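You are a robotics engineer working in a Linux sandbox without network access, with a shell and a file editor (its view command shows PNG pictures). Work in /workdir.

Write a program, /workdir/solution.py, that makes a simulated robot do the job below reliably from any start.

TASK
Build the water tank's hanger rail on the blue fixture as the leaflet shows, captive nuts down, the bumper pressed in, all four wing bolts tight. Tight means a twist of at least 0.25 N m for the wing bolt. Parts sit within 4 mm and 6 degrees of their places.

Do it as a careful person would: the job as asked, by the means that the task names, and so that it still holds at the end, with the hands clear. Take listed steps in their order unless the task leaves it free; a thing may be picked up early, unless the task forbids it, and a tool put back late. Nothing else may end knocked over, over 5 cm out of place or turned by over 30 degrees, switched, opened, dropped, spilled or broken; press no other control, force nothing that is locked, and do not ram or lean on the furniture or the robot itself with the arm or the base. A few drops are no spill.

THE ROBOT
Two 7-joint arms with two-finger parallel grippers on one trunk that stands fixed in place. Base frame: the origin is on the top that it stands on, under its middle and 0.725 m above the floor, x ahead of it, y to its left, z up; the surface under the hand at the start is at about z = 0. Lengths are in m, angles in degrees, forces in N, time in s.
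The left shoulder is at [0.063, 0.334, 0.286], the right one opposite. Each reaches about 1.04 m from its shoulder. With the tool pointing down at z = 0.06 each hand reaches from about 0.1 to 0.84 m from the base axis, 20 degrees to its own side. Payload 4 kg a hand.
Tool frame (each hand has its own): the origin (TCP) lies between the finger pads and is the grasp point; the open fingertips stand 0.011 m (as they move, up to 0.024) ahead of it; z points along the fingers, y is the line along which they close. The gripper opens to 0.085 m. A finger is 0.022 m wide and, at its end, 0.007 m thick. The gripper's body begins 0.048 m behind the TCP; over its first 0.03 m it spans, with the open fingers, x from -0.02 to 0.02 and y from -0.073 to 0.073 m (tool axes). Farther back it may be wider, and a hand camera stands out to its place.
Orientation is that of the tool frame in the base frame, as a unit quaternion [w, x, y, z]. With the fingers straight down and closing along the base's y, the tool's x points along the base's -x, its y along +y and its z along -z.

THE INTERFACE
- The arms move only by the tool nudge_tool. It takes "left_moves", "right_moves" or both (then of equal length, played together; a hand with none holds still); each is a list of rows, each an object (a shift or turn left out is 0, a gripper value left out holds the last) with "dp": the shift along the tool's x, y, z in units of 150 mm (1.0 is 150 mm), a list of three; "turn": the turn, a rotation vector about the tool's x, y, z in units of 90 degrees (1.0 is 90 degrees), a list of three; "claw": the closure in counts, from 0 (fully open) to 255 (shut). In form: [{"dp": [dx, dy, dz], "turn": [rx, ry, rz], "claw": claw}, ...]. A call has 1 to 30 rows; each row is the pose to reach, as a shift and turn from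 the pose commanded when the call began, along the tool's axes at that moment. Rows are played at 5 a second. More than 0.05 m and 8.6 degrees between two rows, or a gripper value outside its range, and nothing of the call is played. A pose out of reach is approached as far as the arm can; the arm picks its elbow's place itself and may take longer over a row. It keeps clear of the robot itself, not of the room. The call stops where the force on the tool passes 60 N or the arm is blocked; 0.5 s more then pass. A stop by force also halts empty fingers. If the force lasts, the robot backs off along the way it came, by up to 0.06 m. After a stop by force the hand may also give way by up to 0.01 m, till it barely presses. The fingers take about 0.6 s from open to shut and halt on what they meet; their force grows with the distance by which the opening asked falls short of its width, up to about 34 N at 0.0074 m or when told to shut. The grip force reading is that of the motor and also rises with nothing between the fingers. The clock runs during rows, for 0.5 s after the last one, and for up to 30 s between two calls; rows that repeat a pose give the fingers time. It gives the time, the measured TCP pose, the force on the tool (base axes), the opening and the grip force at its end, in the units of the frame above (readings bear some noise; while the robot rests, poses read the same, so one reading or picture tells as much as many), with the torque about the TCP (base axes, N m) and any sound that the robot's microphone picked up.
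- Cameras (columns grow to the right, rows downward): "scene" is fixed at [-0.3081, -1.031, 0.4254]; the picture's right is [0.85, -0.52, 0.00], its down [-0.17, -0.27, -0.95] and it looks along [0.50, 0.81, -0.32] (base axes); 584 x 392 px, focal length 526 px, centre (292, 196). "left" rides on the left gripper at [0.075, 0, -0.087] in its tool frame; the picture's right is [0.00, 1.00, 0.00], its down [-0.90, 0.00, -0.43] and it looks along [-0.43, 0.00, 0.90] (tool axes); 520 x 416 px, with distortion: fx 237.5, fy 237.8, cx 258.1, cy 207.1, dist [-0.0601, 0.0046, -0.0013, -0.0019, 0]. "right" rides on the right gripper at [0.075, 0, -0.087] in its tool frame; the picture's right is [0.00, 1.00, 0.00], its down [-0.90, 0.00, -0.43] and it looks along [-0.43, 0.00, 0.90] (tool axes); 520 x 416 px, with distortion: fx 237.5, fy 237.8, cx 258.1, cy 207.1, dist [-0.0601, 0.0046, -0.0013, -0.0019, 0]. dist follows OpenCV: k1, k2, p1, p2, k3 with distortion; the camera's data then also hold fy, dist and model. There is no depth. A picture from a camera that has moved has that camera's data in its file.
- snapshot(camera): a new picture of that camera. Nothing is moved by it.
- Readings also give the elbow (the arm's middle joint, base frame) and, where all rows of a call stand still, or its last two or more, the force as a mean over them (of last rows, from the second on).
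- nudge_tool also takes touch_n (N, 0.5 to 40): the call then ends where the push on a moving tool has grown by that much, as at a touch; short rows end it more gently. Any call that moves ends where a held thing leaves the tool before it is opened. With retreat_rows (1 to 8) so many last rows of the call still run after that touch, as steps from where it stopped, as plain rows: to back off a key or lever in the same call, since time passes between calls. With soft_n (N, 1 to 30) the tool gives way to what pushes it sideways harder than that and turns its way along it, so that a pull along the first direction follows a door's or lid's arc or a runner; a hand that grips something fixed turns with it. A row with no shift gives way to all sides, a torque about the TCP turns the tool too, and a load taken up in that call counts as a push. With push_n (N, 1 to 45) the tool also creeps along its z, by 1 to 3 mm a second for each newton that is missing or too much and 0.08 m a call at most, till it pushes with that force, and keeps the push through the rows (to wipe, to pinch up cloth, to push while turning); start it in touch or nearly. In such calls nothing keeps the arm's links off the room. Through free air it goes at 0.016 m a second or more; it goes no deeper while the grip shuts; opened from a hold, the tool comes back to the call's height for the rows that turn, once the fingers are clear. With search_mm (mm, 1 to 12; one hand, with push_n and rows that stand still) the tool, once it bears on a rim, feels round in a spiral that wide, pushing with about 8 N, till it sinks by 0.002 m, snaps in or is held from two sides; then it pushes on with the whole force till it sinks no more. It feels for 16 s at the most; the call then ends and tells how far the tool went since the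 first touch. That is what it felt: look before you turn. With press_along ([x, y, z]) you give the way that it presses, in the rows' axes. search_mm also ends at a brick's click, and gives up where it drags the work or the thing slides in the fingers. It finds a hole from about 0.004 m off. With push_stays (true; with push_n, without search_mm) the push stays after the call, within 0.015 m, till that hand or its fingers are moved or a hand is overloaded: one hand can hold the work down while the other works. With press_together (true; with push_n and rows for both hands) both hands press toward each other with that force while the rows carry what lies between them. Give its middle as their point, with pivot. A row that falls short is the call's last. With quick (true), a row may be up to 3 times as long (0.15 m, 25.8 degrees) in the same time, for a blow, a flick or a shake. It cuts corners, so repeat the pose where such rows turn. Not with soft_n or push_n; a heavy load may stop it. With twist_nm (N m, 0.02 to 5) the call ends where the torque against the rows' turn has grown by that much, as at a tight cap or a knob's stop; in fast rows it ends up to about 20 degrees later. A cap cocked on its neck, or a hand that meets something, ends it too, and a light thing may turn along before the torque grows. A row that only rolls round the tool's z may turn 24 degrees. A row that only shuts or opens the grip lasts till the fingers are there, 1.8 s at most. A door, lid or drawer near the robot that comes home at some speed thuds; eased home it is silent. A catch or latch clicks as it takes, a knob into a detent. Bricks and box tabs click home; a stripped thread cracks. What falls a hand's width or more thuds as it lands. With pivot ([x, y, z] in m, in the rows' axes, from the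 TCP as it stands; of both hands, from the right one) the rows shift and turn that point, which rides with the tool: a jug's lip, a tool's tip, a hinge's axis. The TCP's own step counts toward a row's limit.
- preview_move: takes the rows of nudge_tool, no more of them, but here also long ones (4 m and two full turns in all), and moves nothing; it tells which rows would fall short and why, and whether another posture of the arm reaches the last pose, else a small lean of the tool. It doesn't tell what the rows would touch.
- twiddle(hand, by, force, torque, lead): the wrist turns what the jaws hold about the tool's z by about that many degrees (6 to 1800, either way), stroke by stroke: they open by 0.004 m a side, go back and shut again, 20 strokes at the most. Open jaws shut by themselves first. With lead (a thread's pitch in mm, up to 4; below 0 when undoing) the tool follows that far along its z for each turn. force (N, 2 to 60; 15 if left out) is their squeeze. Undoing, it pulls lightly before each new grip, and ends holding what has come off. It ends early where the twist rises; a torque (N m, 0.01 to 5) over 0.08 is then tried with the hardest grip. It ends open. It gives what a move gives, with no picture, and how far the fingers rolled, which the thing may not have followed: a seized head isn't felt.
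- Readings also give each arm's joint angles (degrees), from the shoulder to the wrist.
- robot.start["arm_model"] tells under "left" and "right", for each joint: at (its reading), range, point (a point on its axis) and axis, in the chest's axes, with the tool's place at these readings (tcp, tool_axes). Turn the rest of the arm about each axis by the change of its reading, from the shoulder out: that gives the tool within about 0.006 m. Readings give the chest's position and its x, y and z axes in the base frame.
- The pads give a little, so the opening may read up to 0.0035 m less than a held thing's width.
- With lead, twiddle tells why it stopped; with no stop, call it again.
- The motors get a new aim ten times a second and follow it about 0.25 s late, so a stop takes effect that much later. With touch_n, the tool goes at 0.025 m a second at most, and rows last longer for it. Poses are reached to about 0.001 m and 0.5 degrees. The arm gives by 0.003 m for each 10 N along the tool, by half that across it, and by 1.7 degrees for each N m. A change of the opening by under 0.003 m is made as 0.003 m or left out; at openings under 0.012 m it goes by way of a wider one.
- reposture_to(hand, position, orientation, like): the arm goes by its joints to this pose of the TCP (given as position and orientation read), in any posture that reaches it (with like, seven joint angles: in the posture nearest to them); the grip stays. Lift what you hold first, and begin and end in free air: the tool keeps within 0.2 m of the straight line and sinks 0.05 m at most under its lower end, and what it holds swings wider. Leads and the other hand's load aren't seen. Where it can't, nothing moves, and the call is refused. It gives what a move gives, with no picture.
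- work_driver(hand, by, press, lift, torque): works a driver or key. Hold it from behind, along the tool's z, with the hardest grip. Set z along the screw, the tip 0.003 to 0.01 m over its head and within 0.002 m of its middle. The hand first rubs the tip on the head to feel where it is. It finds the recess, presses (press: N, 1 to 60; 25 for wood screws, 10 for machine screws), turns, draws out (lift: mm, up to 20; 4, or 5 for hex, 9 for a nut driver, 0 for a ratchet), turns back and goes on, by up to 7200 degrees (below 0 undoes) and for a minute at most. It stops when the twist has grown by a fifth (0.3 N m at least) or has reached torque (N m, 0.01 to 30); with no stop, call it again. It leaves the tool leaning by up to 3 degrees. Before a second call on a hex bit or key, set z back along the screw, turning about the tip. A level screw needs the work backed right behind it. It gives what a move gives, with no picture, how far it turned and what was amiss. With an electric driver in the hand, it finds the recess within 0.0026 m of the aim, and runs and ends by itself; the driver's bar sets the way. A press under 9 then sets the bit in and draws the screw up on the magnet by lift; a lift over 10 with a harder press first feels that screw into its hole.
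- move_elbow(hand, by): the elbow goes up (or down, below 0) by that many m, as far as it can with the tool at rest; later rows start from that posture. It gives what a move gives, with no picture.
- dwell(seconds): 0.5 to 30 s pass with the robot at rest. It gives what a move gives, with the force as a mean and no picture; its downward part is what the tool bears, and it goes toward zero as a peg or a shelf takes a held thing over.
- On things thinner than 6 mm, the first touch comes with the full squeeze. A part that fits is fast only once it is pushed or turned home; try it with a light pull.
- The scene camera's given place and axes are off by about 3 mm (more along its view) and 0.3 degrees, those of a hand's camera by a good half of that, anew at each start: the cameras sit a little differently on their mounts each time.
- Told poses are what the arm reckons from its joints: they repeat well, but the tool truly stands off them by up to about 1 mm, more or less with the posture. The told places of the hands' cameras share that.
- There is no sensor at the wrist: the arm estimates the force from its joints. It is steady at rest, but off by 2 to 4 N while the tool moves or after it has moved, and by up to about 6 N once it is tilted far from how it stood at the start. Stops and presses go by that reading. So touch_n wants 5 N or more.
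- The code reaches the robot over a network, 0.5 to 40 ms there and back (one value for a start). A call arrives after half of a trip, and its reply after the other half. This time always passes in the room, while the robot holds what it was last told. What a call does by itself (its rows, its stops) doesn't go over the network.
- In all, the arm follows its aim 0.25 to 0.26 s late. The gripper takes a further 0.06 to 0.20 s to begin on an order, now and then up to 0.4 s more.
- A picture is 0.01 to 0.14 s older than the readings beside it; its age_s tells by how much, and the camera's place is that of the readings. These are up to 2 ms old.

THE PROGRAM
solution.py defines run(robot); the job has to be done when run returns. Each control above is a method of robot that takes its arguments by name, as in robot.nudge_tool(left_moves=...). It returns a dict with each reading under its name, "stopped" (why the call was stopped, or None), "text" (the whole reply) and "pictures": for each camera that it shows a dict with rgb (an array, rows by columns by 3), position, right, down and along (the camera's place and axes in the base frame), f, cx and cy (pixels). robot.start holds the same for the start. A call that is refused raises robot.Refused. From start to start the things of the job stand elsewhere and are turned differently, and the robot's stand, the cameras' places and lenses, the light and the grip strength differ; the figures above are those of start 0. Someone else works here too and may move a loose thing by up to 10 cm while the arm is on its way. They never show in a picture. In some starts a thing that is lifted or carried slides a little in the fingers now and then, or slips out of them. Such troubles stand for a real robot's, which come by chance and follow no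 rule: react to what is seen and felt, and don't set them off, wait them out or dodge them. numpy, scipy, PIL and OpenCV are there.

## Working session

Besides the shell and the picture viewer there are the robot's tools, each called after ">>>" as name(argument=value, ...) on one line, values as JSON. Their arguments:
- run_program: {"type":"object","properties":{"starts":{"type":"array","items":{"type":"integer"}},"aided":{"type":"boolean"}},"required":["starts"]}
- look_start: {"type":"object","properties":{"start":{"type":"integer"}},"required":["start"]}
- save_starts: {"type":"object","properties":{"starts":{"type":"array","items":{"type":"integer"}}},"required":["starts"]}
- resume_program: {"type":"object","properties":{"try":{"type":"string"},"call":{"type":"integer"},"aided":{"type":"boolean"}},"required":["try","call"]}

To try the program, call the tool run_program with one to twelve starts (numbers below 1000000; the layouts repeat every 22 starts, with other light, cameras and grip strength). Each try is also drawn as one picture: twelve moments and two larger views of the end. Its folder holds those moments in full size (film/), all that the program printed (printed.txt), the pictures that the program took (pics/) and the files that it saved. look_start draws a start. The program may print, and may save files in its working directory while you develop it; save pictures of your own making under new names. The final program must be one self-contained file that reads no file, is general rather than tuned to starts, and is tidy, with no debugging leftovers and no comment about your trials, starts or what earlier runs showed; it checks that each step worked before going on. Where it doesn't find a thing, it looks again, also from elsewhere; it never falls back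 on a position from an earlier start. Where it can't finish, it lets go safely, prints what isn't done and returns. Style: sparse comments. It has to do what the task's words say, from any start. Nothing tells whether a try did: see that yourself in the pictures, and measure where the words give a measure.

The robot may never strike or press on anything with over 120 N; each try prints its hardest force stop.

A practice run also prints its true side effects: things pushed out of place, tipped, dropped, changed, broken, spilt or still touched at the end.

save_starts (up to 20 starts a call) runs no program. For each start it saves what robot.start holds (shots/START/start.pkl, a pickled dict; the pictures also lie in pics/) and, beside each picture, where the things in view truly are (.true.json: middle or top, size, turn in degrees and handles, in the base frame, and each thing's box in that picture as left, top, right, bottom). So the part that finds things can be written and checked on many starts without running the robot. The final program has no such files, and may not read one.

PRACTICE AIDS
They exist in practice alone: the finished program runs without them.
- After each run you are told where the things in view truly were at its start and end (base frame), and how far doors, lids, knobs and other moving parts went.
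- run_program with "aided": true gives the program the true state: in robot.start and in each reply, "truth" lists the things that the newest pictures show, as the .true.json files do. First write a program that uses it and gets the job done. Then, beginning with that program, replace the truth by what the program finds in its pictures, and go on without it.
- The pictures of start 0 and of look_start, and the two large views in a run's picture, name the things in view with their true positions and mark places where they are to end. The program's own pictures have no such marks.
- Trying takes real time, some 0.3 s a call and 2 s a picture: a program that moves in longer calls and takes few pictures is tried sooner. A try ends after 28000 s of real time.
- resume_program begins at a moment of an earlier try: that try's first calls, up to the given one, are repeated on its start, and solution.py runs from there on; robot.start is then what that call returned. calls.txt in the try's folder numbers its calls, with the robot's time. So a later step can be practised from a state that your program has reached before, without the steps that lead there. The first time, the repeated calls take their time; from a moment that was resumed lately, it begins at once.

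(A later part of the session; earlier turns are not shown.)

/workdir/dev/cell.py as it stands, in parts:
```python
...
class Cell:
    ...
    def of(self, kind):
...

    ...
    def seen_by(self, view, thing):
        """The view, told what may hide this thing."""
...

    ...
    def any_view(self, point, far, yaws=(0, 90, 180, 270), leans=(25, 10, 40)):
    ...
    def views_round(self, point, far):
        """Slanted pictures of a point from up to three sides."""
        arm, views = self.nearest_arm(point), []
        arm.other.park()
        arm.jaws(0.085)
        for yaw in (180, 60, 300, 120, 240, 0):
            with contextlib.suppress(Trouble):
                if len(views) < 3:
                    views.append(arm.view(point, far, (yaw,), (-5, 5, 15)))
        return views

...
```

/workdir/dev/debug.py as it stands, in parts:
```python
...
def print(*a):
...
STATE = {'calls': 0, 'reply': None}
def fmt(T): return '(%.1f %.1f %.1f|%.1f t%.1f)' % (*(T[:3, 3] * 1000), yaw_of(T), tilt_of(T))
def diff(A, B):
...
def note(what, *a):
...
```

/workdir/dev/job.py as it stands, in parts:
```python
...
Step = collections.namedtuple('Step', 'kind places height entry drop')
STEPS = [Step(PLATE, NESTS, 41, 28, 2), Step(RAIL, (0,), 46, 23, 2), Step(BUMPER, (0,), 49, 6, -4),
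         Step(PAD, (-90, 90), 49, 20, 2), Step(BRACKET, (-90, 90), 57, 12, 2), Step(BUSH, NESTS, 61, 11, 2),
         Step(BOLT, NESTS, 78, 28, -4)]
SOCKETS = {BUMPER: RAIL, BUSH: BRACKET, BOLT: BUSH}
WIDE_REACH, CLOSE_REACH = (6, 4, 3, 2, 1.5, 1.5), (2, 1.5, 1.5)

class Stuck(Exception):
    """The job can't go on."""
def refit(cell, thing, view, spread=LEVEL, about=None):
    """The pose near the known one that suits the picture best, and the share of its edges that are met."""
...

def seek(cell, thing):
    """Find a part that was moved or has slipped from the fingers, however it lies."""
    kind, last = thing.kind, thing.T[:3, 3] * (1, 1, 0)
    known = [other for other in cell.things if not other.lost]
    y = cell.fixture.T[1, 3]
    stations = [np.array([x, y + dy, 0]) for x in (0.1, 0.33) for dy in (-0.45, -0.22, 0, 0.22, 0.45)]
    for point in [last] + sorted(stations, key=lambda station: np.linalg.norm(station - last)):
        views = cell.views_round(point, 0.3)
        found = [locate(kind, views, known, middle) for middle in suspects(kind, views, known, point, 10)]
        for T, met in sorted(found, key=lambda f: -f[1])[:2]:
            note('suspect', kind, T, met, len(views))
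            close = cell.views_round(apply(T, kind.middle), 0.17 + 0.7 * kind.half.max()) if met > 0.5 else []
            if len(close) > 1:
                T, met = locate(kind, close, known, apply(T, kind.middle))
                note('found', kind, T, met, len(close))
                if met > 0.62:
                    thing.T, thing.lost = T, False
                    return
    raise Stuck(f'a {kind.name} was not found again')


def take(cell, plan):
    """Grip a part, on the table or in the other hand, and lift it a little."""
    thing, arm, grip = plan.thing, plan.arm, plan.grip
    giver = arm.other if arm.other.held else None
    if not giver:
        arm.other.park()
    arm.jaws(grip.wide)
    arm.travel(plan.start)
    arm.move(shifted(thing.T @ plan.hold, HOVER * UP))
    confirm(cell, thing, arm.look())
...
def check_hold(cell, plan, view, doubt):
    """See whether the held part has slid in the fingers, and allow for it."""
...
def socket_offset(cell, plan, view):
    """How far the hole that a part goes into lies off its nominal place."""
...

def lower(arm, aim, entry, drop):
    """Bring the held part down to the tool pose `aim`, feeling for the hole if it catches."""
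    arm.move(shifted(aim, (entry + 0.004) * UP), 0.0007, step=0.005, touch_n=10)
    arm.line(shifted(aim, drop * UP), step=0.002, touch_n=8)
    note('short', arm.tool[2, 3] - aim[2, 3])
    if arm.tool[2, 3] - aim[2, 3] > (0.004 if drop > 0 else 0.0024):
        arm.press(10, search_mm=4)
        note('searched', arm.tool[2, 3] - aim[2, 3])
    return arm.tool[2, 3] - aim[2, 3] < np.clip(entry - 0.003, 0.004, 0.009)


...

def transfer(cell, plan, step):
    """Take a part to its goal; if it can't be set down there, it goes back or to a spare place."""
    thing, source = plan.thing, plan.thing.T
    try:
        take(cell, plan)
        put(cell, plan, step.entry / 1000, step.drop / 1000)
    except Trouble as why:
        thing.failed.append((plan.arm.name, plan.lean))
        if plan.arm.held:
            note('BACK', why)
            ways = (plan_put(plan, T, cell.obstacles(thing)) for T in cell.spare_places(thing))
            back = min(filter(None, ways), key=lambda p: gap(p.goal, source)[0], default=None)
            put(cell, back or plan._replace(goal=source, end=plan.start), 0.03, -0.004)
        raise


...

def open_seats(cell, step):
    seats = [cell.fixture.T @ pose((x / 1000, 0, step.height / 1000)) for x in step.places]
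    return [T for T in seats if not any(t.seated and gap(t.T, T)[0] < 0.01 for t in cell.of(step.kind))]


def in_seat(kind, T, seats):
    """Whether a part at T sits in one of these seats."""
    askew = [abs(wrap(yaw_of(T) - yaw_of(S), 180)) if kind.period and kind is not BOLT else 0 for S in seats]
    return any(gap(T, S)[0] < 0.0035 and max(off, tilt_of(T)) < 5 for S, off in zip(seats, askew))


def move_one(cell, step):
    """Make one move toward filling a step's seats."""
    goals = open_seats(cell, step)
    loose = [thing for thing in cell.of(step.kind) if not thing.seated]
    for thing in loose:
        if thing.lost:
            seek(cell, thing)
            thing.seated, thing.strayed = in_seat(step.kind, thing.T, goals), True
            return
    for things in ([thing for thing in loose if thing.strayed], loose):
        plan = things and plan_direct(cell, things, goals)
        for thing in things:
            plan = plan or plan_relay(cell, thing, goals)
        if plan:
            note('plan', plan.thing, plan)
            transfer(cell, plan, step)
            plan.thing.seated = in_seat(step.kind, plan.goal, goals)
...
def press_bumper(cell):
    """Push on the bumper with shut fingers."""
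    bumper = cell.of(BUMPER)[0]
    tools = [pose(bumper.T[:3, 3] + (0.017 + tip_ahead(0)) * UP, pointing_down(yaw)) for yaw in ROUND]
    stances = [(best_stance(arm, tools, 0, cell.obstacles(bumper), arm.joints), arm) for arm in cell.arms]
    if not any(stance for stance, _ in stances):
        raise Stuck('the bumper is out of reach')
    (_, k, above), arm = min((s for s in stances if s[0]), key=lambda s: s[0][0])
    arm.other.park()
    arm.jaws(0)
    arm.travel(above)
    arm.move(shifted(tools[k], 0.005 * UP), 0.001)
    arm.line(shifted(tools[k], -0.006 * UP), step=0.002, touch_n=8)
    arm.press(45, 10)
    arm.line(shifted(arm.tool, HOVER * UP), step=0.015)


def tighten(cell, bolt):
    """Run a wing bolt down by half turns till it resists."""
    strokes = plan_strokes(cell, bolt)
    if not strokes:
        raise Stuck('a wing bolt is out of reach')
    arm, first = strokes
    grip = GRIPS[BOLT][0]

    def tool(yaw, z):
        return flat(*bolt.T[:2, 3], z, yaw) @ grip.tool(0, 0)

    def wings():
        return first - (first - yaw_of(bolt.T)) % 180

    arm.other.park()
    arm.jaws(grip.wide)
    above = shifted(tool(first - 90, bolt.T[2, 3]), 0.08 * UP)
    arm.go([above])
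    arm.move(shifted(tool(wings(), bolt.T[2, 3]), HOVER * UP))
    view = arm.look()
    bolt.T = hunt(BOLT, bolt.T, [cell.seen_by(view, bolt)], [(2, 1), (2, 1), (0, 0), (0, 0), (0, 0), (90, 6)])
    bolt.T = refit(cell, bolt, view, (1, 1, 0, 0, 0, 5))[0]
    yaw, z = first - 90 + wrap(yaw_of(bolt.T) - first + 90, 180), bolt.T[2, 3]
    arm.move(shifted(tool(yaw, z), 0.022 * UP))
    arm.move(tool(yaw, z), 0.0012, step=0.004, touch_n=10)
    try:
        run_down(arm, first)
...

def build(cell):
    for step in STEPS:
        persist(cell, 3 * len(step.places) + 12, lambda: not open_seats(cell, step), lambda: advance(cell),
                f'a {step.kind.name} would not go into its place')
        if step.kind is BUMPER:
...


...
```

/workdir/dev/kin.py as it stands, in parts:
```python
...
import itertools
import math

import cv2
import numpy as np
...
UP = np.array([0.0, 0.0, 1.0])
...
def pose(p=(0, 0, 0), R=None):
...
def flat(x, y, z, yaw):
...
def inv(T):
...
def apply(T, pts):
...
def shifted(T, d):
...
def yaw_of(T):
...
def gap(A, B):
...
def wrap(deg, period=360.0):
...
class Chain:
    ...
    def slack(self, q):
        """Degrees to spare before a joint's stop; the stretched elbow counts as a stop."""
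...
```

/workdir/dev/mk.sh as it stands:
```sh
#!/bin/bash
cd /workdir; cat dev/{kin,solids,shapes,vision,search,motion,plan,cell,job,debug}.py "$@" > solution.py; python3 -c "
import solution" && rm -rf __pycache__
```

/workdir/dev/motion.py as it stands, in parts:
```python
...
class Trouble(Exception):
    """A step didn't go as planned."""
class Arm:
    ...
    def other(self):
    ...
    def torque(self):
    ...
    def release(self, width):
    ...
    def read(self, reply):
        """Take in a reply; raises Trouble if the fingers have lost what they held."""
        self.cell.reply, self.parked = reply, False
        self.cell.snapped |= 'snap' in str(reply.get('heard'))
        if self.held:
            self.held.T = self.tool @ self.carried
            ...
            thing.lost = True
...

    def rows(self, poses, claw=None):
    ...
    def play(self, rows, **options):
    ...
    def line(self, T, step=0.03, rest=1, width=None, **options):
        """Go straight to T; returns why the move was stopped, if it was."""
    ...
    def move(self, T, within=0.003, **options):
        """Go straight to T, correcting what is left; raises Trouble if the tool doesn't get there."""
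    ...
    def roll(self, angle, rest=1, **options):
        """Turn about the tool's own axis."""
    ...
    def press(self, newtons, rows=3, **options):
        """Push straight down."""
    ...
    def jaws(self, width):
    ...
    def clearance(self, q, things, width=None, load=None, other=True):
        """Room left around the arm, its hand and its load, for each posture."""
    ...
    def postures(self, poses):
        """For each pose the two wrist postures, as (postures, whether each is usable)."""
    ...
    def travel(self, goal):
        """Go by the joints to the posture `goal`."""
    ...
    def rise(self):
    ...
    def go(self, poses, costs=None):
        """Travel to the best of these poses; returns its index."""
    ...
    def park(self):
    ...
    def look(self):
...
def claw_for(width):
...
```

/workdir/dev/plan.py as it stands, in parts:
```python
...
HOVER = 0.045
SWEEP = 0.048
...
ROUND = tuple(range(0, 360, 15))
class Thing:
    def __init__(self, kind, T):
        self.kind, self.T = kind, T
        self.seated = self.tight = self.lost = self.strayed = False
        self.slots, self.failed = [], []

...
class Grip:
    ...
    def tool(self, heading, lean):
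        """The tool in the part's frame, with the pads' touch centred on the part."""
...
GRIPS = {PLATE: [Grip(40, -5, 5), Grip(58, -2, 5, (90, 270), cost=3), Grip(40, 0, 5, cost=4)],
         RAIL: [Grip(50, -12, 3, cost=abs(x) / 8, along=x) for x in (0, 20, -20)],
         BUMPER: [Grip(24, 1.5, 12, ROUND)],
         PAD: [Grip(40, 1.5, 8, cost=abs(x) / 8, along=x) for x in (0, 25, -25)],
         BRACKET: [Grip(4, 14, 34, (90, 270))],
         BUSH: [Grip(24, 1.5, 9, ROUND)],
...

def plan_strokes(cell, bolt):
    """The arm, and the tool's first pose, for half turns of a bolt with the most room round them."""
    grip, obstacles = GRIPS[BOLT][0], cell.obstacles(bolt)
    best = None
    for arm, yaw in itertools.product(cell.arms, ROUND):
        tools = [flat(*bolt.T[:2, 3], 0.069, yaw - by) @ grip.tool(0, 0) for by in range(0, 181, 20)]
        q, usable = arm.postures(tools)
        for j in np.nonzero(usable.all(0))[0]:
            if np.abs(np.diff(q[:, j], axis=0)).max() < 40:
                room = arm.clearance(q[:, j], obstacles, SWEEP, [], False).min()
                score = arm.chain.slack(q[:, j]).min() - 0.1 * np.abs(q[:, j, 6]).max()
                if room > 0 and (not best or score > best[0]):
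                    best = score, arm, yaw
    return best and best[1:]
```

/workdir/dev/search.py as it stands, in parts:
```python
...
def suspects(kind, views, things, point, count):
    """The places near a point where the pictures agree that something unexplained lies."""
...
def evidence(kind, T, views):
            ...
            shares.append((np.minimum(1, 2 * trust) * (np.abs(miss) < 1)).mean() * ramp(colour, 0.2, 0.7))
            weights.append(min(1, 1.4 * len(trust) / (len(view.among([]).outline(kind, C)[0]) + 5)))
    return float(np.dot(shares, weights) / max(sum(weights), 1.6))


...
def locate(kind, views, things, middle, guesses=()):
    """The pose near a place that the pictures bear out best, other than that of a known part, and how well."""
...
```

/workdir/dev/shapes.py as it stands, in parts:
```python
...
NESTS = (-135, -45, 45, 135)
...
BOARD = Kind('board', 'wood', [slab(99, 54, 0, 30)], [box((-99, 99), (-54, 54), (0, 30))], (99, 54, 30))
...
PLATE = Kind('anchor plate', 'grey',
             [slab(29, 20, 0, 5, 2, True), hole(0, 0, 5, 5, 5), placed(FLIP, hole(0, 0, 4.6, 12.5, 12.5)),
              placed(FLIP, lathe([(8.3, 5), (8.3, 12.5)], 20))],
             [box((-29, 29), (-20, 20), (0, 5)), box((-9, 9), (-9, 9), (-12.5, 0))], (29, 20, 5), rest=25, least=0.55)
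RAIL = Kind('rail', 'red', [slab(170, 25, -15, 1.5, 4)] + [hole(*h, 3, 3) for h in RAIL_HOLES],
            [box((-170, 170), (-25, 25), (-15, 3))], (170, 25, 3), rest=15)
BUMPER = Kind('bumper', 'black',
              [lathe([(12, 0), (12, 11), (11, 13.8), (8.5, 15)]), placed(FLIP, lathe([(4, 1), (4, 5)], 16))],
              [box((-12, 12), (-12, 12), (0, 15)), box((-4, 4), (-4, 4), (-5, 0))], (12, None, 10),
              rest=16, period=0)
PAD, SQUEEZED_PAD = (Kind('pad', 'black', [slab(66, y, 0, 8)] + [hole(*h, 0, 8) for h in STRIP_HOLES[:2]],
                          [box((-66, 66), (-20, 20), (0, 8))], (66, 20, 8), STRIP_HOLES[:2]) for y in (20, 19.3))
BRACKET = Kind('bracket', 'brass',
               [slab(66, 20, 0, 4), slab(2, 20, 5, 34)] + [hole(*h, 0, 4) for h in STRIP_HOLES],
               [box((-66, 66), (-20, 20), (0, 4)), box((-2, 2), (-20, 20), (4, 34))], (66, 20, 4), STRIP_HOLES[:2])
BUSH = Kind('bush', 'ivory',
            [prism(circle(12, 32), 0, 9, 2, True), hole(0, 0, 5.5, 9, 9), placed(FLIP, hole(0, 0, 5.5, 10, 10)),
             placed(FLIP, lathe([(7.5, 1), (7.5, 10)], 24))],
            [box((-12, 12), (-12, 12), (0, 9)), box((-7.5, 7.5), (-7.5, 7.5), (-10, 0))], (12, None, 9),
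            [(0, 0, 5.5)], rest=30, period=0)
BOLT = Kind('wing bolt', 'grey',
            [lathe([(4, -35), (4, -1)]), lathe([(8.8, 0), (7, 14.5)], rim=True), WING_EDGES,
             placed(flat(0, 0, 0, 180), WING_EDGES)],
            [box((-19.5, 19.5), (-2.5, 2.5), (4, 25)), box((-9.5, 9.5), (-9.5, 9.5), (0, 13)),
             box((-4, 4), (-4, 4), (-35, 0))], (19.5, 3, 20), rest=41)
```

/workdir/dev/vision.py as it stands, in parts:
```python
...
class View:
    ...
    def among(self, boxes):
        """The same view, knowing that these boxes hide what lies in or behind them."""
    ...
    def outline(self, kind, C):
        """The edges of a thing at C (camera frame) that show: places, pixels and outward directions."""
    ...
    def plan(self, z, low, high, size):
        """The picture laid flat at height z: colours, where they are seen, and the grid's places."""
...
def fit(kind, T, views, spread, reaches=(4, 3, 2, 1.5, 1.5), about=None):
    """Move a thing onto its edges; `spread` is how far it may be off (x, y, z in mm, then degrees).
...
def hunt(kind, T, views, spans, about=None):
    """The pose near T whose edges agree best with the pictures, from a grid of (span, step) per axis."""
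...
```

```bash
cd /workdir; python3 - <<'E'
def sub(f,*pairs):
    s=open(f).read()
    for a,b in pairs:
        assert s.count(a)==1,(f,a,s.count(a))
        s=s.replace(a,b)
    open(f,'w').write(s)
sub('dev/search.py',
("""            weights.append(min(1, 1.4 * len(trust) / (len(view.among([]).outline(kind, C)[0]) + 5)))""",
"""            bare = view.among([])
            bare.clear = np.ones_like(view.clear)
            weights.append(min(1, 1.6 * len(trust) / (len(bare.outline(kind, C)[0]) + 15)))"""))
sub('dev/motion.py',
("""        self.cell.snapped |= 'snap' in str(reply.get('heard'))
""","""        for sound in re.findall('snap|pop', str(reply.get('heard'))):
            self.cell.snapped = sound == 'snap'
"""))
sub('dev/kin.py',("import math\n","import math\nimport re\n"))
sub('dev/cell.py',
("(-5, 5, 15)))","(-5, 5, 15, 25)))"))
s=open('dev/plan.py').read()
s=s[:s.index('def plan_strokes')]+'''def plan_strokes(cell, bolt):
    """For half turns of a bolt with the most room round them: the arm, the first heading and a posture above."""
    grip, obstacles = GRIPS[BOLT][0], cell.obstacles(bolt)
    best = None
    for arm, yaw in itertools.product(cell.arms, ROUND):
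        tools = [flat(*bolt.T[:2, 3], z, yaw - by) @ grip.tool(0, 0) for z in (0.069, 0.1, 0.123)
                 for by in range(0, 181, 18)]
        q, usable = arm.postures(tools)
        for j in np.nonzero(usable.all(0))[0]:
            if np.abs(np.diff(q[:11, j], axis=0)).max() < 40:
                score = arm.chain.slack(q[:, j]).min() - 0.1 * np.abs(q[:, j, 6]).max()
                if (not best or score > best[0]) and arm.clearance(q[:, j], obstacles, SWEEP, [], False).min() > 0:
                    best = score, arm, yaw, q[-6, j]
    return best and best[1:]
'''
open('dev/plan.py','w').write(s)
s=open('dev/job.py').read()
a,b=s.index('def seek'),s.index('def take')
s=s[:a]+'''def seek(cell, thing):
    """Find a part that was moved or has slipped from the fingers, however it lies."""
    kind, last = thing.kind, apply(thing.T, thing.kind.middle)
    known = [other for other in cell.things if not other.lost]
    y = cell.fixture.T[1, 3]
    stations = [np.array([x, y + dy, 0]) for x in (0.1, 0.32) for dy in (-0.45, -0.22, 0, 0.22, 0.45)]
    for point in [last * (1, 1, 0)] + sorted(stations, key=lambda station: np.linalg.norm(station - last)):
        views = cell.views_round(point, 0.3)
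        hints = [locate(kind, views, known, middle) for middle in suspects(kind, views, known, point, 10)]
        hints.append(locate(kind, views, known, last, [thing.T]))
        tried, found = [], []
        for T, met in sorted(hints, key=lambda hint: -hint[1]):
            middle = apply(T, kind.middle)
            if met < 0.42 or len(tried) == 3 or any(np.linalg.norm(middle - other) < 0.015 for other in tried):
                continue
            note('suspect', kind, T, met, len(views))
            tried.append(middle)
            close = cell.views_round(middle, 0.17 + 0.7 * kind.half.max())
            found.append(locate(kind, close if len(close) > 1 else close + views, known, middle, [T]))
            note('found', kind, *found[-1], len(close))
            if found[-1][1] > 0.7:
                break
        T, met = max(found, key=lambda f: f[1], default=(None, 0))
        if met > 0.55:
            thing.T, thing.lost = T, False
            return
    raise Stuck(f'a {kind.name} was not found again')


'''+s[b:]
a,b=s.index('def lower'),s.index('def transfer')
s=s[:a]+'''def lower(arm, aim, socket, entry, drop):
    """Bring the held part down by way of its socket toward the tool pose `aim`; it feels for the hole if it catches."""
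    arm.move(shifted(aim, socket + (drop if drop > entry else entry + 0.004) * UP), 0.0006, step=0.005, touch_n=10)
    if drop < entry:
        arm.line(shifted(aim, drop * UP), step=0.002, touch_n=8)
    note('short', arm.tool[2, 3] - aim[2, 3])
    if arm.tool[2, 3] - aim[2, 3] < max(drop + 0.002, 0.0017):
        return True
    arm.press(10, search_mm=4)
    note('searched', arm.tool[2, 3] - aim[2, 3])
    return arm.tool[2, 3] - aim[2, 3] < np.clip(entry - 0.003, 0.004, 0.009)


def put(cell, plan, entry, drop):
    """Set the held part down at its goal and see that it lies there."""
    thing, arm = plan.thing, plan.arm
    arm.travel(plan.end)
    for attempt in range(3):
        arm.move(shifted(plan.goal @ inv(arm.carried), max(HOVER, entry + 0.02) * UP))
        view = arm.look()
        check_hold(cell, plan, view, attempt > 0)
        socket = socket_offset(cell, plan, view)
        final = nut_offset(cell, plan.goal) if thing.kind is BOLT else socket
        if lower(arm, shifted(plan.goal, final) @ inv(arm.carried), socket - final, entry, drop):
            break
    else:
        raise Trouble(f'a {thing.kind.name} does not go into its place')
    if thing.kind is BUMPER and plan.goal[2, 3] > 0.045:
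        arm.press(45, 8)
    arm.release(plan.grip.loose)
    thing.T = plan.goal
    arm.line(shifted(arm.tool, (HOVER - max(drop, 0)) * UP), step=0.015)
    if not lies_right(cell, thing, arm.look()) and not lies_right(cell, thing, cell.any_view(thing.T[:3, 3], 0.2)):
        thing.lost = True
        raise Trouble(f'a {thing.kind.name} does not lie right')


def lies_right(cell, thing, view):
    """Whether the picture shows a part level at the place where it is thought to be."""
    sway = min(6, math.degrees(0.002 / thing.kind.half.max()))
    T, met = refit(cell, thing, view, (2, 2, 1.5, sway, sway, 2), pose(apply(thing.T, thing.kind.middle)))
    thing.seen = T[:3, 3]
    return met > 0.6 and in_seat(thing.kind, T, [thing.T])


'''+s[b:]
open('dev/job.py','w').write(s)
sub('dev/job.py',
("Step(BUSH, NESTS, 61, 11, 2)","Step(BUSH, NESTS, 61, 11, 11.8)"),
("Step(BOLT, NESTS, 78, 28, -4)]","Step(BOLT, NESTS, 78, 28, 4.5)]"),
("""def lower(""",'''def nut_offset(cell, goal):
    """How far the nut under a bolt's seat was seen off its nominal place."""
    offsets = [(plate.seen - goal[:3, 3]) * (1, 1, 0) for plate in cell.of(PLATE) if plate.seated]
    return next((0.7 * offset for offset in offsets if np.linalg.norm(offset) < 0.004), np.zeros(3))


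def lower('''),
("        put(cell, plan, step.entry / 1000, step.drop / 1000)\n",
"""        put(cell, plan, step.entry / 1000, (-4 if thing.strayed and step.kind in SOCKETS else step.drop) / 1000)
"""),
("    arm, first = strokes\n","    arm, first, above = strokes\n"),
("""    above = shifted(tool(first - 90, bolt.T[2, 3]), 0.08 * UP)
    arm.go([above])
""","""    arm.travel(above)
"""),
("            thing.seated, thing.strayed = in_seat(step.kind, thing.T, goals), True\n",
"            thing.seated, thing.strayed, thing.seen = in_seat(step.kind, thing.T, goals), True, thing.T[:3, 3]\n"))
sub('dev/plan.py',("        self.kind, self.T = kind, T\n","        self.kind, self.T, self.seen = kind, T, T[:3, 3]\n"))
E
cat > dev/x1.py <<'E'
RESUME = ('027_start6', 371)
E
dev/mk.sh dev/x1.py
```

```text
(no output)
```

>>> resume_program(try="027_start6", call=370, aided=true)

```text
start 6: the program ran to its end; ended at 1740 s after 396 calls; force stops 0; side effects: none; picture: runs/032_start6/film.png
truly, at the start (base frame, m): welded anchor plate middle [0.215, 0.535, 0.021], turned -62.0 degrees; channel rail middle [0.314, 0.252, 0.009], turned -95.0 degrees; rubber pad middle [0.328, 0.542, 0.004], turned -85.0 degrees; strap bracket middle [0.312, -0.045, 0.017], turned -104.0 degrees; rubber pad middle [0.397, 0.537, 0.004], turned -93.0 degrees; strap bracket middle [0.435, -0.096, 0.017], turned -77.0 degrees; flanged bush middle [0.173, -0.023, 0.03], turned -108.0 degrees; flanged bush middle [0.156, -0.074, 0.03], turned -108.0 degrees; flanged bush middle [0.14, -0.125, 0.03], turned -108.0 degrees; flanged bush middle [0.123, -0.177, 0.03], turned -108.0 degrees; wing bolt middle [0.232, -0.042, 0.036], turned -108.0 degrees; wing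 bolt middle [0.215, -0.093, 0.036], turned -108.0 degrees; wing bolt middle [0.199, -0.144, 0.036], turned -108.0 degrees; wing bolt middle [0.182, -0.196, 0.036], turned -108.0 degrees; rubber bumper middle [0.349, -0.187, 0.021], turned -80.0 degrees; carton of tank straps middle [0.565, 0.625, 0.05], turned -92.0 degrees
truly, at the end (base frame, m): channel rail middle [0.21, 0.214, 0.04], turned -90.0 degrees; rubber pad middle [0.21, 0.305, 0.053], turned 90.0 degrees; strap bracket middle [0.21, 0.125, 0.074], turned -89.0 degrees; rubber pad middle [0.21, 0.124, 0.053], turned -90.0 degrees; strap bracket middle [0.211, 0.305, 0.074], turned -90.0 degrees; flanged bush middle [0.211, 0.259, 0.06], turned -103.0 degrees; flanged bush middle [0.211, 0.35, 0.06], turned -146.0 degrees; flanged bush middle [0.21, 0.17, 0.06], turned -45.0 degrees; flanged bush middle [0.21, 0.08, 0.06], turned -125.0 degrees; wing bolt middle [0.211, 0.26, 0.064], turned -131.0 degrees; wing bolt middle [0.21, 0.17, 0.064], turned -99.0 degrees; wing bolt middle [0.211, 0.35, 0.064], turned 100.0 degrees; wing bolt middle [0.21, 0.08, 0.064], turned -164.0 degrees; rubber bumper middle [0.21, 0.214, 0.054], turned -80.0 degrees; parts board middle [0.159, 0.556, 0.012], turned -62.0 degrees; parts board middle [0.349, -0.188, 0.008], turned -80.0 degrees
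[]
```

```bash
cd /workdir; d=$(ls -d runs/* | tail -1); grep "^\*\|^Stop\|Error\|STOP" $d/out.txt | grep -v "refit\|checkpoint\|twist" | cut -c1-180 | head -50
```

```text
* [c381 p2] suspect bush (210.6 79.3 61.2|51.5 t0.0) met 0.90 views 3 truth-est[-0.6 -0.3 0.3 y6 t0]
* [c391 p5] found bush (210.3 79.3 61.7|-102.7 t0.0) met 0.93 views 3 truth-est[-0.3 -0.3 -0.2 y-20 t0]
* [c401 p8] suspect bush (209.7 169.3 61.1|-51.4 t0.0) met 0.95 views 3 truth-est[0.3 -0.3 0.4 y6 t0]
* [c411 p11] found bush (209.5 169.1 61.7|-0.0 t0.0) met 0.91 views 3 truth-est[0.5 -0.1 -0.2 y-45 t0]
* [c414 p12] plan wing bolt right lean -12 grip 4 from (197.6 -144.7 41.0|72.2 t0.0) to (209.8 349.5 78.0|-29.9 t0.0) cost 1.7
* [c430 p14] short 0.0042
* [c433 p15] plan wing bolt left lean 0 grip 4 from (181.1 -196.1 41.0|72.2 t0.0) to (210.1 79.5 78.0|45.1 t0.0) cost 1.5
* [c451 p17] short 0.0044
* [c454 p18] plan wing bolt right lean 0 grip 4 from (230.6 -41.9 41.0|72.2 t0.0) to (209.9 259.5 78.0|90.1 t0.0) cost 0.9
* [c470 p20] short 0.0048
* [c473 p21] plan wing bolt right lean 0 grip 4 from (214.1 -93.3 41.0|72.2 t0.0) to (210.0 169.5 78.0|120.1 t0.0) cost 0.8
* [c489 p23] short 0.0050
* [c567 p28] TROUBLE the right hand fell short: None
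  c760 t1728 nudge r  p[211.1, 348.3, 89.6] f[1.0, 2.0, -5.0] m[0.29, 0.16, 0.48] w23.3 g20 STOP stopped in row 4 (right hand): the arm was blocked 
```

```bash
cd /workdir; d=runs/032_start6; grep -n "c56[3-9] \|c75[3-9] \|c76[0-7] " $d/out.txt | cut -c1-215; grep "twist " $d/out.txt | cut -c1-70; grep "p1[69]\] refit\|p2[25]\] refit\|p26\] refit" $d/out.txt | cut -c1-170
```

```text
201:  c563 t1198 nudge r  p[210.2, 259.3, 163.5] f[1.0, -0.0, 1.0] m[-0.02, 0.3, -0.03] w19.9 g0  
202:* [c564 p28] refit wing bolt (210.3 259.0 78.0|90.0 t0.0) d(0.4 -0.5 0.0|0.0 0.0 -0.1) met 0.71 n111 truth-est[0.7 -0.0 0.0 y0 t0]
203:  c565 t1200 nudge r  p[210.7, 259.3, 157.4] f[1.0, -0.0, 2.0] m[-0.01, 0.31, 0.03] w19.9 g0  right hand out of reach, approached as far as the arm can: row 8 (row 8: the arm would meet the robot's body; short b
204:  c566 t1201 nudge r  p[210.6, 259.4, 157.4] f[1.0, -0.0, 2.0] m[-0.03, 0.3, 0.03] w19.9 g0  right hand out of reach, approached as far as the arm can: row 1 (row 1: joint 7 at its end (1 is at the shoulder); sh
205:  c567 t1202 nudge r  p[210.7, 259.4, 157.4] f[1.0, -0.0, 2.0] m[0.0, 0.35, 0.03] w19.9 g0  right hand out of reach, approached as far as the arm can: row 1 (row 1: joint 7 at its end (1 is at the shoulder); sho
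206:* [c567 p28] TROUBLE the right hand fell short: None
208:  c568 t1203 nudge r  p[210.7, 259.4, 157.4] f[1.0, -0.0, 2.0] m[-0.02, 0.32, 0.03] w19.9 g0  
209:  c569 t1208 repos r  p[210.5, 259.5, 163.8] f[0.0, -2.0, -0.0] m[0.3, 0.24, -0.2] w19.9 g0  
399:  c753 t1719 nudge r  p[211.8, 349.1, 85.1] f[2.0, -0.0, -1.0] m[0.17, 0.28, 0.26] w22.3 g36  
400:  c754 t1720 nudge r {'twist_nm': 0.4, 'push_n': 4} p[211.7, 349.1, 85.0] f[-0.0, -1.0, 1.0] m[-0.08, 0.33, -0.02] w22.8 g36 STOP stopped in row 1 (right hand): the torque grew by the amount asked 
401:  c755 t1721 nudge r  p[211.7, 349.2, 85.0] f[2.0, 0.0, 0.0] m[-0.25, 0.17, 0.47] w23.3 g36  
402:* [c755 p33] twist 0.4700 (211.7 349.2 85.0|92.3 t179.8)
403:  c756 t1721 nudge r  p[211.7, 349.2, 85.0] f[1.0, 2.0, -2.0] m[-0.21, -0.1, 0.55] w23.3 g36  
404:  c757 t1724 nudge r {'twist_nm': 0.4, 'push_n': 4} p[211.4, 349.0, 85.0] f[-1.0, 0.0, 2.0] m[0.09, 0.02, 0.03] w23.3 g36 STOP stopped in row 2 (right hand): the torque grew by the amount asked 
405:  c758 t1725 nudge r  p[211.4, 348.9, 85.0] f[0.0, 0.0, -1.0] m[0.63, 0.19, 1.21] w23.5 g36  
406:* [c758 p33] twist 1.2100 (211.4 348.9 85.0|61.1 t179.7)
407:  c759 t1726 nudge r  p[211.4, 348.9, 85.0] f[1.0, -1.0, 0.0] m[0.61, 0.4, 0.89] w23.5 g22  
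408:  c760 t1728 nudge r  p[211.1, 348.3, 89.6] f[1.0, 2.0, -5.0] m[0.29, 0.16, 0.48] w23.3 g20 STOP stopped in row 4 (right hand): the arm was blocked 
409:* [c761 p34] refit wing bolt (213.0 347.3 42.2|61.6 t0.0) d(1.4 -0.9 -2.5|0.0 0.0 1.6) met 0.37 n21 truth-est[-2.0 2.7 30.8 y38 t1]
410:  c762 t1729 nudge l  p[162.3, 612.0, 305.6] f[0.0, 1.0, 1.0] m[-0.1, 0.21, 0.08] w25.9 g0  
411:  c763 t1730 nudge r  p[210.9, 348.6, 89.8] f[0.0, -0.0, 0.0] m[0.12, 0.17, -0.07] w35.3 g0  
412:  c764 t1731 nudge r  p[210.9, 347.4, 144.2] f[1.0, 0.0, 0.0] m[-0.06, 0.31, -0.08] w35.3 g0  
413:  c765 t1733 repos l  p[162.3, 612.0, 305.6] f[0.0, 1.0, 1.0] m[-0.09, 0.21, 0.08] w25.9 g0  
414:  c766 t1737 repos r  p[542.7, -84.9, 284.7] f[2.0, -0.0, -1.0] m[0.23, 0.46, -0.08] w35.3 g0  
415:  c767 t1740 repos r  p[319.3, -479.9, 305.5] f[0.0, -1.0, -1.0] m[0.3, 0.22, -0.13] w35.3 g0  
* [c556 p26] twist 0.5500 (210.6 169.7 107.8|78.4 t179.9)
* [c624 p29] twist 0.3700 (210.7 258.6 107.7|54.1 t179.8)
* [c627 p29] twist 0.6300 (210.5 258.6 107.6|44.8 t179.7)
* [c687 p31] twist 0.6300 (210.6 80.1 107.3|14.6 t180.0)
* [c752 p33] twist 0.2600 (211.7 349.0 85.0|100.1 t179.8)
* [c755 p33] twist 0.4700 (211.7 349.2 85.0|92.3 t179.8)
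* [c758 p33] twist 1.2100 (211.4 348.9 85.0|61.1 t179.7)
* [c440 p16] refit wing bolt (181.9 -196.6 41.0|72.5 t0.0) d(0.8 -0.4 0.0|0.0 0.0 0.3) met 0.66 n112 truth-est[0.1 0.6 0.0 y-1 t0]
* [c460 p19] refit wing bolt (231.4 -41.9 41.0|71.9 t0.0) d(0.9 -0.0 0.0|0.0 0.0 -0.3) met 0.72 n110 truth-est[0.6 -0.1 0.0 y0 t0]
* [c477 p22] refit wing bolt (215.1 -93.5 41.0|72.6 t0.0) d(1.0 -0.2 0.0|0.0 0.0 0.4) met 0.77 n110 truth-est[-0.1 0.5 0.0 y-1 t0]
* [c497 p25] refit wing bolt (209.8 80.2 77.9|45.3 t3.1) d(-0.3 0.7 -0.1|-1.3 2.8 0.2) met 0.66 n100 truth-est[0.5 -0.1 0.1 y-0 t0]
* [c497 p25] refit wing bolt (209.0 349.6 78.4|-27.6 t0.9) d(-0.8 0.1 0.4|0.7 0.4 2.3) met 0.67 n91 truth-est[-0.0 0.3 -0.4 y1 t0]
* [c497 p25] refit wing bolt (210.6 169.1 77.9|119.4 t0.5) d(0.6 -0.4 -0.1|0.2 0.5 -0.6) met 0.81 n86 truth-est[0.4 -0.1 0.1 y1 t0]
* [c497 p25] refit wing bolt (210.2 258.2 77.7|90.1 t2.6) d(0.2 -1.2 -0.3|-2.6 0.4 0.1) met 0.86 n96 truth-est[0.9 1.0 0.3 y-0 t0]
* [c503 p26] refit wing bolt (210.9 169.4 78.0|119.3 t0.0) d(-0.0 -0.6 0.0|0.0 0.0 -0.7) met 0.72 n110 truth-est[0.1 -0.4 0.0 y1 t0]
```

```bash
cd /workdir; d=runs/032_start6; sed -n '338,398p' $d/out.txt | cut -c1-150 | sed "s/{'twist_nm': 0.4, 'push_n': 4}/TW/" | awk 'NR<14 || NR>40'; sed -n '203p' $d/out.txt | cut -c100-400
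```

```text
  c693 t1551 repos r  p[209.6, 349.4, 162.5] f[0.0, -0.0, 1.0] m[0.02, 0.2, 0.07] w19.9 g0  
  c694 t1553 nudge r  p[210.1, 349.6, 164.2] f[-0.0, 0.0, 0.0] m[0.01, 0.12, 0.0] w19.9 g0  
* [c695 p33] refit wing bolt (211.6 348.2 78.0|-28.9 t0.0) d(0.0 -0.3 0.0|0.0 0.0 1.0) met 0.50 n112 truth-est[-2.6 0.8 -0.0 y2 t0]
  c696 t1554 nudge r  p[211.1, 347.8, 140.1] f[0.0, 0.0, -0.0] m[-0.12, 0.1, -0.05] w19.9 g0  
  c697 t1556 nudge r {'touch_n': 10} p[212.4, 348.7, 118.1] f[2.0, -1.0, -0.0] m[0.16, 0.41, 0.04] w19.9 g0  
  c698 t1557 nudge r  p[212.3, 348.3, 118.0] f[1.0, -1.0, -0.0] m[0.08, 0.43, -0.03] w4.3 g32  
  c699 t1559 nudge r TW p[210.4, 347.7, 118.0] f[-2.0, -6.0, 4.0] m[-0.17, 0.2, -0.12] w4.3 g33  
  c700 t1560 nudge r  p[210.3, 347.6, 117.9] f[1.0, 0.0, -0.0] m[-0.12, 0.18, -0.13] w48.0 g0  
  c701 t1564 nudge r  p[211.8, 348.5, 115.1] f[-0.0, -1.0, -0.0] m[-0.12, 0.01, -0.03] w48.0 g0  
  c702 t1566 nudge r  p[211.3, 348.6, 116.9] f[-1.0, -2.0, 3.0] m[0.11, 0.18, 0.11] w4.3 g33  
  c703 t1571 nudge r TW p[210.6, 351.2, 116.2] f[-1.0, 4.0, 3.0] m[0.38, 0.13, -0.02] w4.3 g33  
  c704 t1572 nudge r  p[210.6, 351.0, 115.5] f[-0.0, -1.0, -0.0] m[0.41, 0.16, -0.06] w48.0 g0  
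  c705 t1576 nudge r  p[211.9, 348.1, 111.5] f[1.0, 0.0, 0.0] m[-0.13, 0.34, 0.0] w48.0 g0  
  c733 t1660 nudge r  p[211.3, 348.9, 82.6] f[-0.0, 1.0, -0.0] m[-0.06, 0.01, -0.1] w48.5 g0  
  c734 t1662 nudge r  p[211.2, 349.2, 85.1] f[-0.0, 1.0, 2.0] m[0.09, 0.0, -0.06] w22.3 g36  
  c735 t1668 nudge r TW p[211.7, 349.1, 85.2] f[-1.0, 1.0, 5.0] m[-0.15, 0.15, 0.09] w22.3 g36  
  c736 t1670 nudge r  p[211.7, 349.1, 85.0] f[-1.0, 1.0, -0.0] m[-0.18, 0.11, 0.04] w48.5 g0  
  c737 t1674 nudge r  p[211.8, 348.4, 82.9] f[1.0, -1.0, 0.0] m[-0.01, 0.29, -0.04] w48.5 g0  
  c738 t1675 nudge r  p[211.3, 348.9, 84.9] f[-1.0, -1.0, 2.0] m[0.26, 0.03, -0.03] w22.1 g36  
  c739 t1682 nudge r TW p[211.7, 349.2, 85.0] f[-1.0, 1.0, 3.0] m[0.15, 0.03, 0.03] w22.1 g36  
  c740 t1683 nudge r  p[211.8, 349.2, 84.9] f[-0.0, -0.0, -1.0] m[0.04, 0.01, 0.0] w48.5 g0  
  c741 t1687 nudge r  p[211.8, 348.9, 82.5] f[1.0, -0.0, 0.0] m[0.11, 0.2, 0.02] w48.5 g0  
  c742 t1689 nudge r  p[211.1, 349.2, 85.0] f[-1.0, 2.0, 4.0] m[0.14, 0.09, -0.01] w22.1 g37  
  c743 t1696 nudge r TW p[211.7, 349.2, 84.9] f[-0.0, 2.0, 4.0] m[-0.01, 0.01, 0.06] w22.1 g36  
  c744 t1697 nudge r  p[211.7, 349.1, 84.8] f[0.0, -1.0, 1.0] m[0.02, 0.0, 0.0] w48.5 g0  
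  c745 t1701 nudge r  p[212.0, 348.3, 82.0] f[0.0, -2.0, -0.0] m[0.28, 0.18, 0.01] w48.5 g0  
  c746 t1702 nudge r  p[210.9, 349.1, 84.9] f[-1.0, -1.0, 4.0] m[0.03, 0.15, -0.02] w22.3 g36  
  c747 t1709 nudge r TW p[211.6, 349.3, 85.2] f[0.0, 1.0, 4.0] m[-0.02, 0.42, 0.05] w22.3 g36  
  c748 t1710 nudge r  p[211.4, 348.6, 82.5] f[1.0, -1.0, -0.0] m[0.18, 0.29, -0.11] w48.5 g0  
  c749 t1714 nudge r  p[211.6, 348.7, 82.7] f[2.0, -1.0, -1.0] m[0.18, 0.27, -0.07] w48.5 g0  
  c750 t1716 nudge r  p[211.5, 349.1, 85.0] f[-0.0, -1.0, 2.0] m[0.09, 0.18, -0.2] w22.3 g36  
  c751 t1717 nudge r TW p[211.5, 349.0, 85.0] f[-1.0, -1.0, 3.0] m[-0.24, 0.23, -0.38] w22.3 g36 STOP stopped in row 1 (ri
  c752 t1718 nudge r  p[211.7, 349.0, 85.0] f[2.0, -0.0, 0.0] m[0.1, 0.37, 0.26] w22.3 g36  
* [c752 p33] twist 0.2600 (211.7 349.0 85.0|100.1 t179.8)
 hand out of reach, approached as far as the arm can: row 8 (row 8: the arm would meet the robot's body; short by 0.001 m and 4.0 degrees)
```

```bash
cd /workdir; cat > dev/sub.py <<'E'
def sub(f,*pairs):
    f='/workdir/dev/'+f; s=open(f).read()
    for a,b in pairs:
        assert s.count(a)==1,(f,a,s.count(a))
        s=s.replace(a,b)
    open(f,'w').write(s)
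def swap(f,start,end,text):
    f='/workdir/dev/'+f; s=open(f).read()
    a=s.index(start); b=s.index(end,a+1) if end else len(s)
    open(f,'w').write(s[:a]+text+s[b:])
E
python3 - <<'E'
exec(open('/workdir/dev/sub.py').read())
swap('job.py','def tighten','def build','''class Strokes:
    """A hand over a wing bolt that turns it clockwise, from the heading `first` on for half a turn at a time."""

    def __init__(self, arm, first, bolt):
        self.arm, self.first, self.bolt = arm, first, bolt

    def turned(self):
        return 90 - wrap(yaw_of(self.arm.tool) - self.first + 90)

    def tool(self, turned, above=0.0):
        return flat(*self.bolt.T[:3, 3] + above * UP, self.first - turned) @ GRIPS[BOLT][0].tool(0, 0)

    def swing(self, turned, above=0.0):
        """Turn the open hand, and bring it back over the bolt."""
        way = np.linspace(self.turned(), turned, 2 + int(abs(turned - self.turned()) / 7.5))
        if self.arm.play(self.arm.rows([self.tool(by, above) for by in [*way, turned, turned]])):
            raise Trouble('the hand met something beside a wing bolt')

    def come_down(self, cell):
        bolt, arm = self.bolt, self.arm
        self.swing((self.first - yaw_of(bolt.T)) % 180, HOVER)
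        views = [cell.seen_by(arm.look(), bolt)]
        T = hunt(BOLT, bolt.T, views, [(2, 1), (2, 1), (0, 0), (0, 0), (0, 0), (90, 6)])
        T = fit(BOLT, T, views, (1, 1, 0, 0, 0, 5))[0]
        turned = (self.first - yaw_of(T)) % 180
        self.swing(turned, HOVER)
        arm.move(self.tool(turned, 0.022))
        arm.move(self.tool(turned), 0.0012, step=0.004, touch_n=10)

    def run_down(self):
        """Turn the wings till they resist."""
        bolt, arm = self.bolt, self.arm
        for stroke in range(26):
            if not 0.002 < arm.jaws(0) < 0.008:
                bolt.T = shifted(bolt.T, 0.002 * UP)
                raise Trouble('the fingers missed the wings of a bolt')
            if stroke == 5 and bolt.T[2, 3] > 0.0768:
                arm.press(10, search_mm=4)
            before = self.turned()
            stopped = arm.roll(180 - before, twist_nm=0.4, push_n=4)
            sunk = min(PITCH * (self.turned() - before) / 360, self.tool(0)[2, 3] - arm.tool[2, 3] + 0.0005)
            bolt.T = flat(*bolt.T[:3, 3] - sunk * UP, yaw_of(arm.tool))
            if stopped:
                arm.roll(5, rest=2)
                note('twist', arm.torque[2], arm.tool, bolt.T)
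                if arm.torque[2] > 0.5:
                    return
            if self.turned() > 168:
                arm.jaws(SWEEP)
                self.swing(self.turned() - 180)
        raise Trouble('a wing bolt turns without getting tight')


def tighten(cell, bolt):
    seat = min(seats(cell, STEPS[-1]), key=lambda T: gap(T, bolt.T)[0])
    bolt.T = flat(*(seat[:3, 3] + nut_offset(cell, seat))[:2], bolt.T[2, 3], yaw_of(bolt.T))
    plan = plan_strokes(cell, bolt)
    if not plan:
        raise Stuck('a wing bolt is out of reach')
    arm, first, above = plan
    arm.other.park()
    arm.jaws(GRIPS[BOLT][0].wide)
    arm.travel(above)
    strokes = Strokes(arm, first, bolt)
    try:
        strokes.come_down(cell)
        strokes.run_down()
    finally:
        arm.jaws(max(arm.width + 0.01, GRIPS[BOLT][0].wide))
        arm.rise()
    if bolt.T[2, 3] > 0.074:
        raise Trouble('a wing bolt binds before it is down')
    bolt.tight = True


''')
sub('job.py',
("""def open_seats(cell, step):
    seats = [cell.fixture.T @ pose((x / 1000, 0, step.height / 1000)) for x in step.places]
    return [T for T in seats if not""","""def seats(cell, step):
    return [cell.fixture.T @ pose((x / 1000, 0, step.height / 1000)) for x in step.places]


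def open_seats(cell, step):
    return [T for T in seats(cell, step) if not"""),
("def in_seat(kind, T, seats):","def in_seat(kind, T, places):"),
("for S in seats]","for S in places]"),("zip(seats, askew)","zip(places, askew)"),
("WIDE_REACH, CLOSE","PITCH = 0.0015\nWIDE_REACH, CLOSE"))
E
cat > dev/fake.py <<'E'

_put = put
CHANCE = {PLATE: 0.25, RAIL: 0.3, BUMPER: 0.5, PAD: 0.3, BRACKET: 0.3, BUSH: 0.3, BOLT: 0.3}
def put(cell, plan, entry, drop):
    thing, arm = plan.thing, plan.arm
    rng = STATE.setdefault('rng', np.random.default_rng(int(abs(cell.of(BOARD)[0].T[0, 3]) * 1e7)))
    if not thing.strayed and not thing.failed and rng.random() < CHANCE[thing.kind]:
        if rng.random() < 0.4: arm.line(shifted(arm.tool, rng.uniform(0, 0.05) * UP))
        else:
            arm.rise(); arm.line(shifted(arm.tool, (plan.goal - thing.T)[:3, 3] * (1, 1, 0) * rng.uniform(0.05, 0.6)))
        print('* FAKE', thing.kind.name, fmt(thing.T))
        arm.play([{'claw': claw_for(arm.width + 0.012), 'dp': [rng.uniform(-.05, .05), rng.uniform(-.05, .05), 0]}, {}, {}])
        arm.jaws(0)
    return _put(cell, plan, entry, drop)
def tighten(cell, bolt): bolt.tight = True
E
cat > dev/ev.sh <<'E'
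#!/bin/bash
for d in /workdir/runs/$1*; do echo "== $(basename $d)"; grep "^\*\|^Stop\|Error\|REFUSED\|heard: [^s]" $d/out.txt | grep -v "refit\|checkpoint\|twist\|short\|suspect\|SLIPPED\|slipped from" | awk '/\] plan/{if(show>0){print;show--};next}{print;show=1}' | sed 's/truth-est//; s/ cost.*//; s/^\* //' | cut -c1-${2:-140}; done
E
chmod +x dev/ev.sh; dev/mk.sh dev/fake.py
```

```text
(no output)
```

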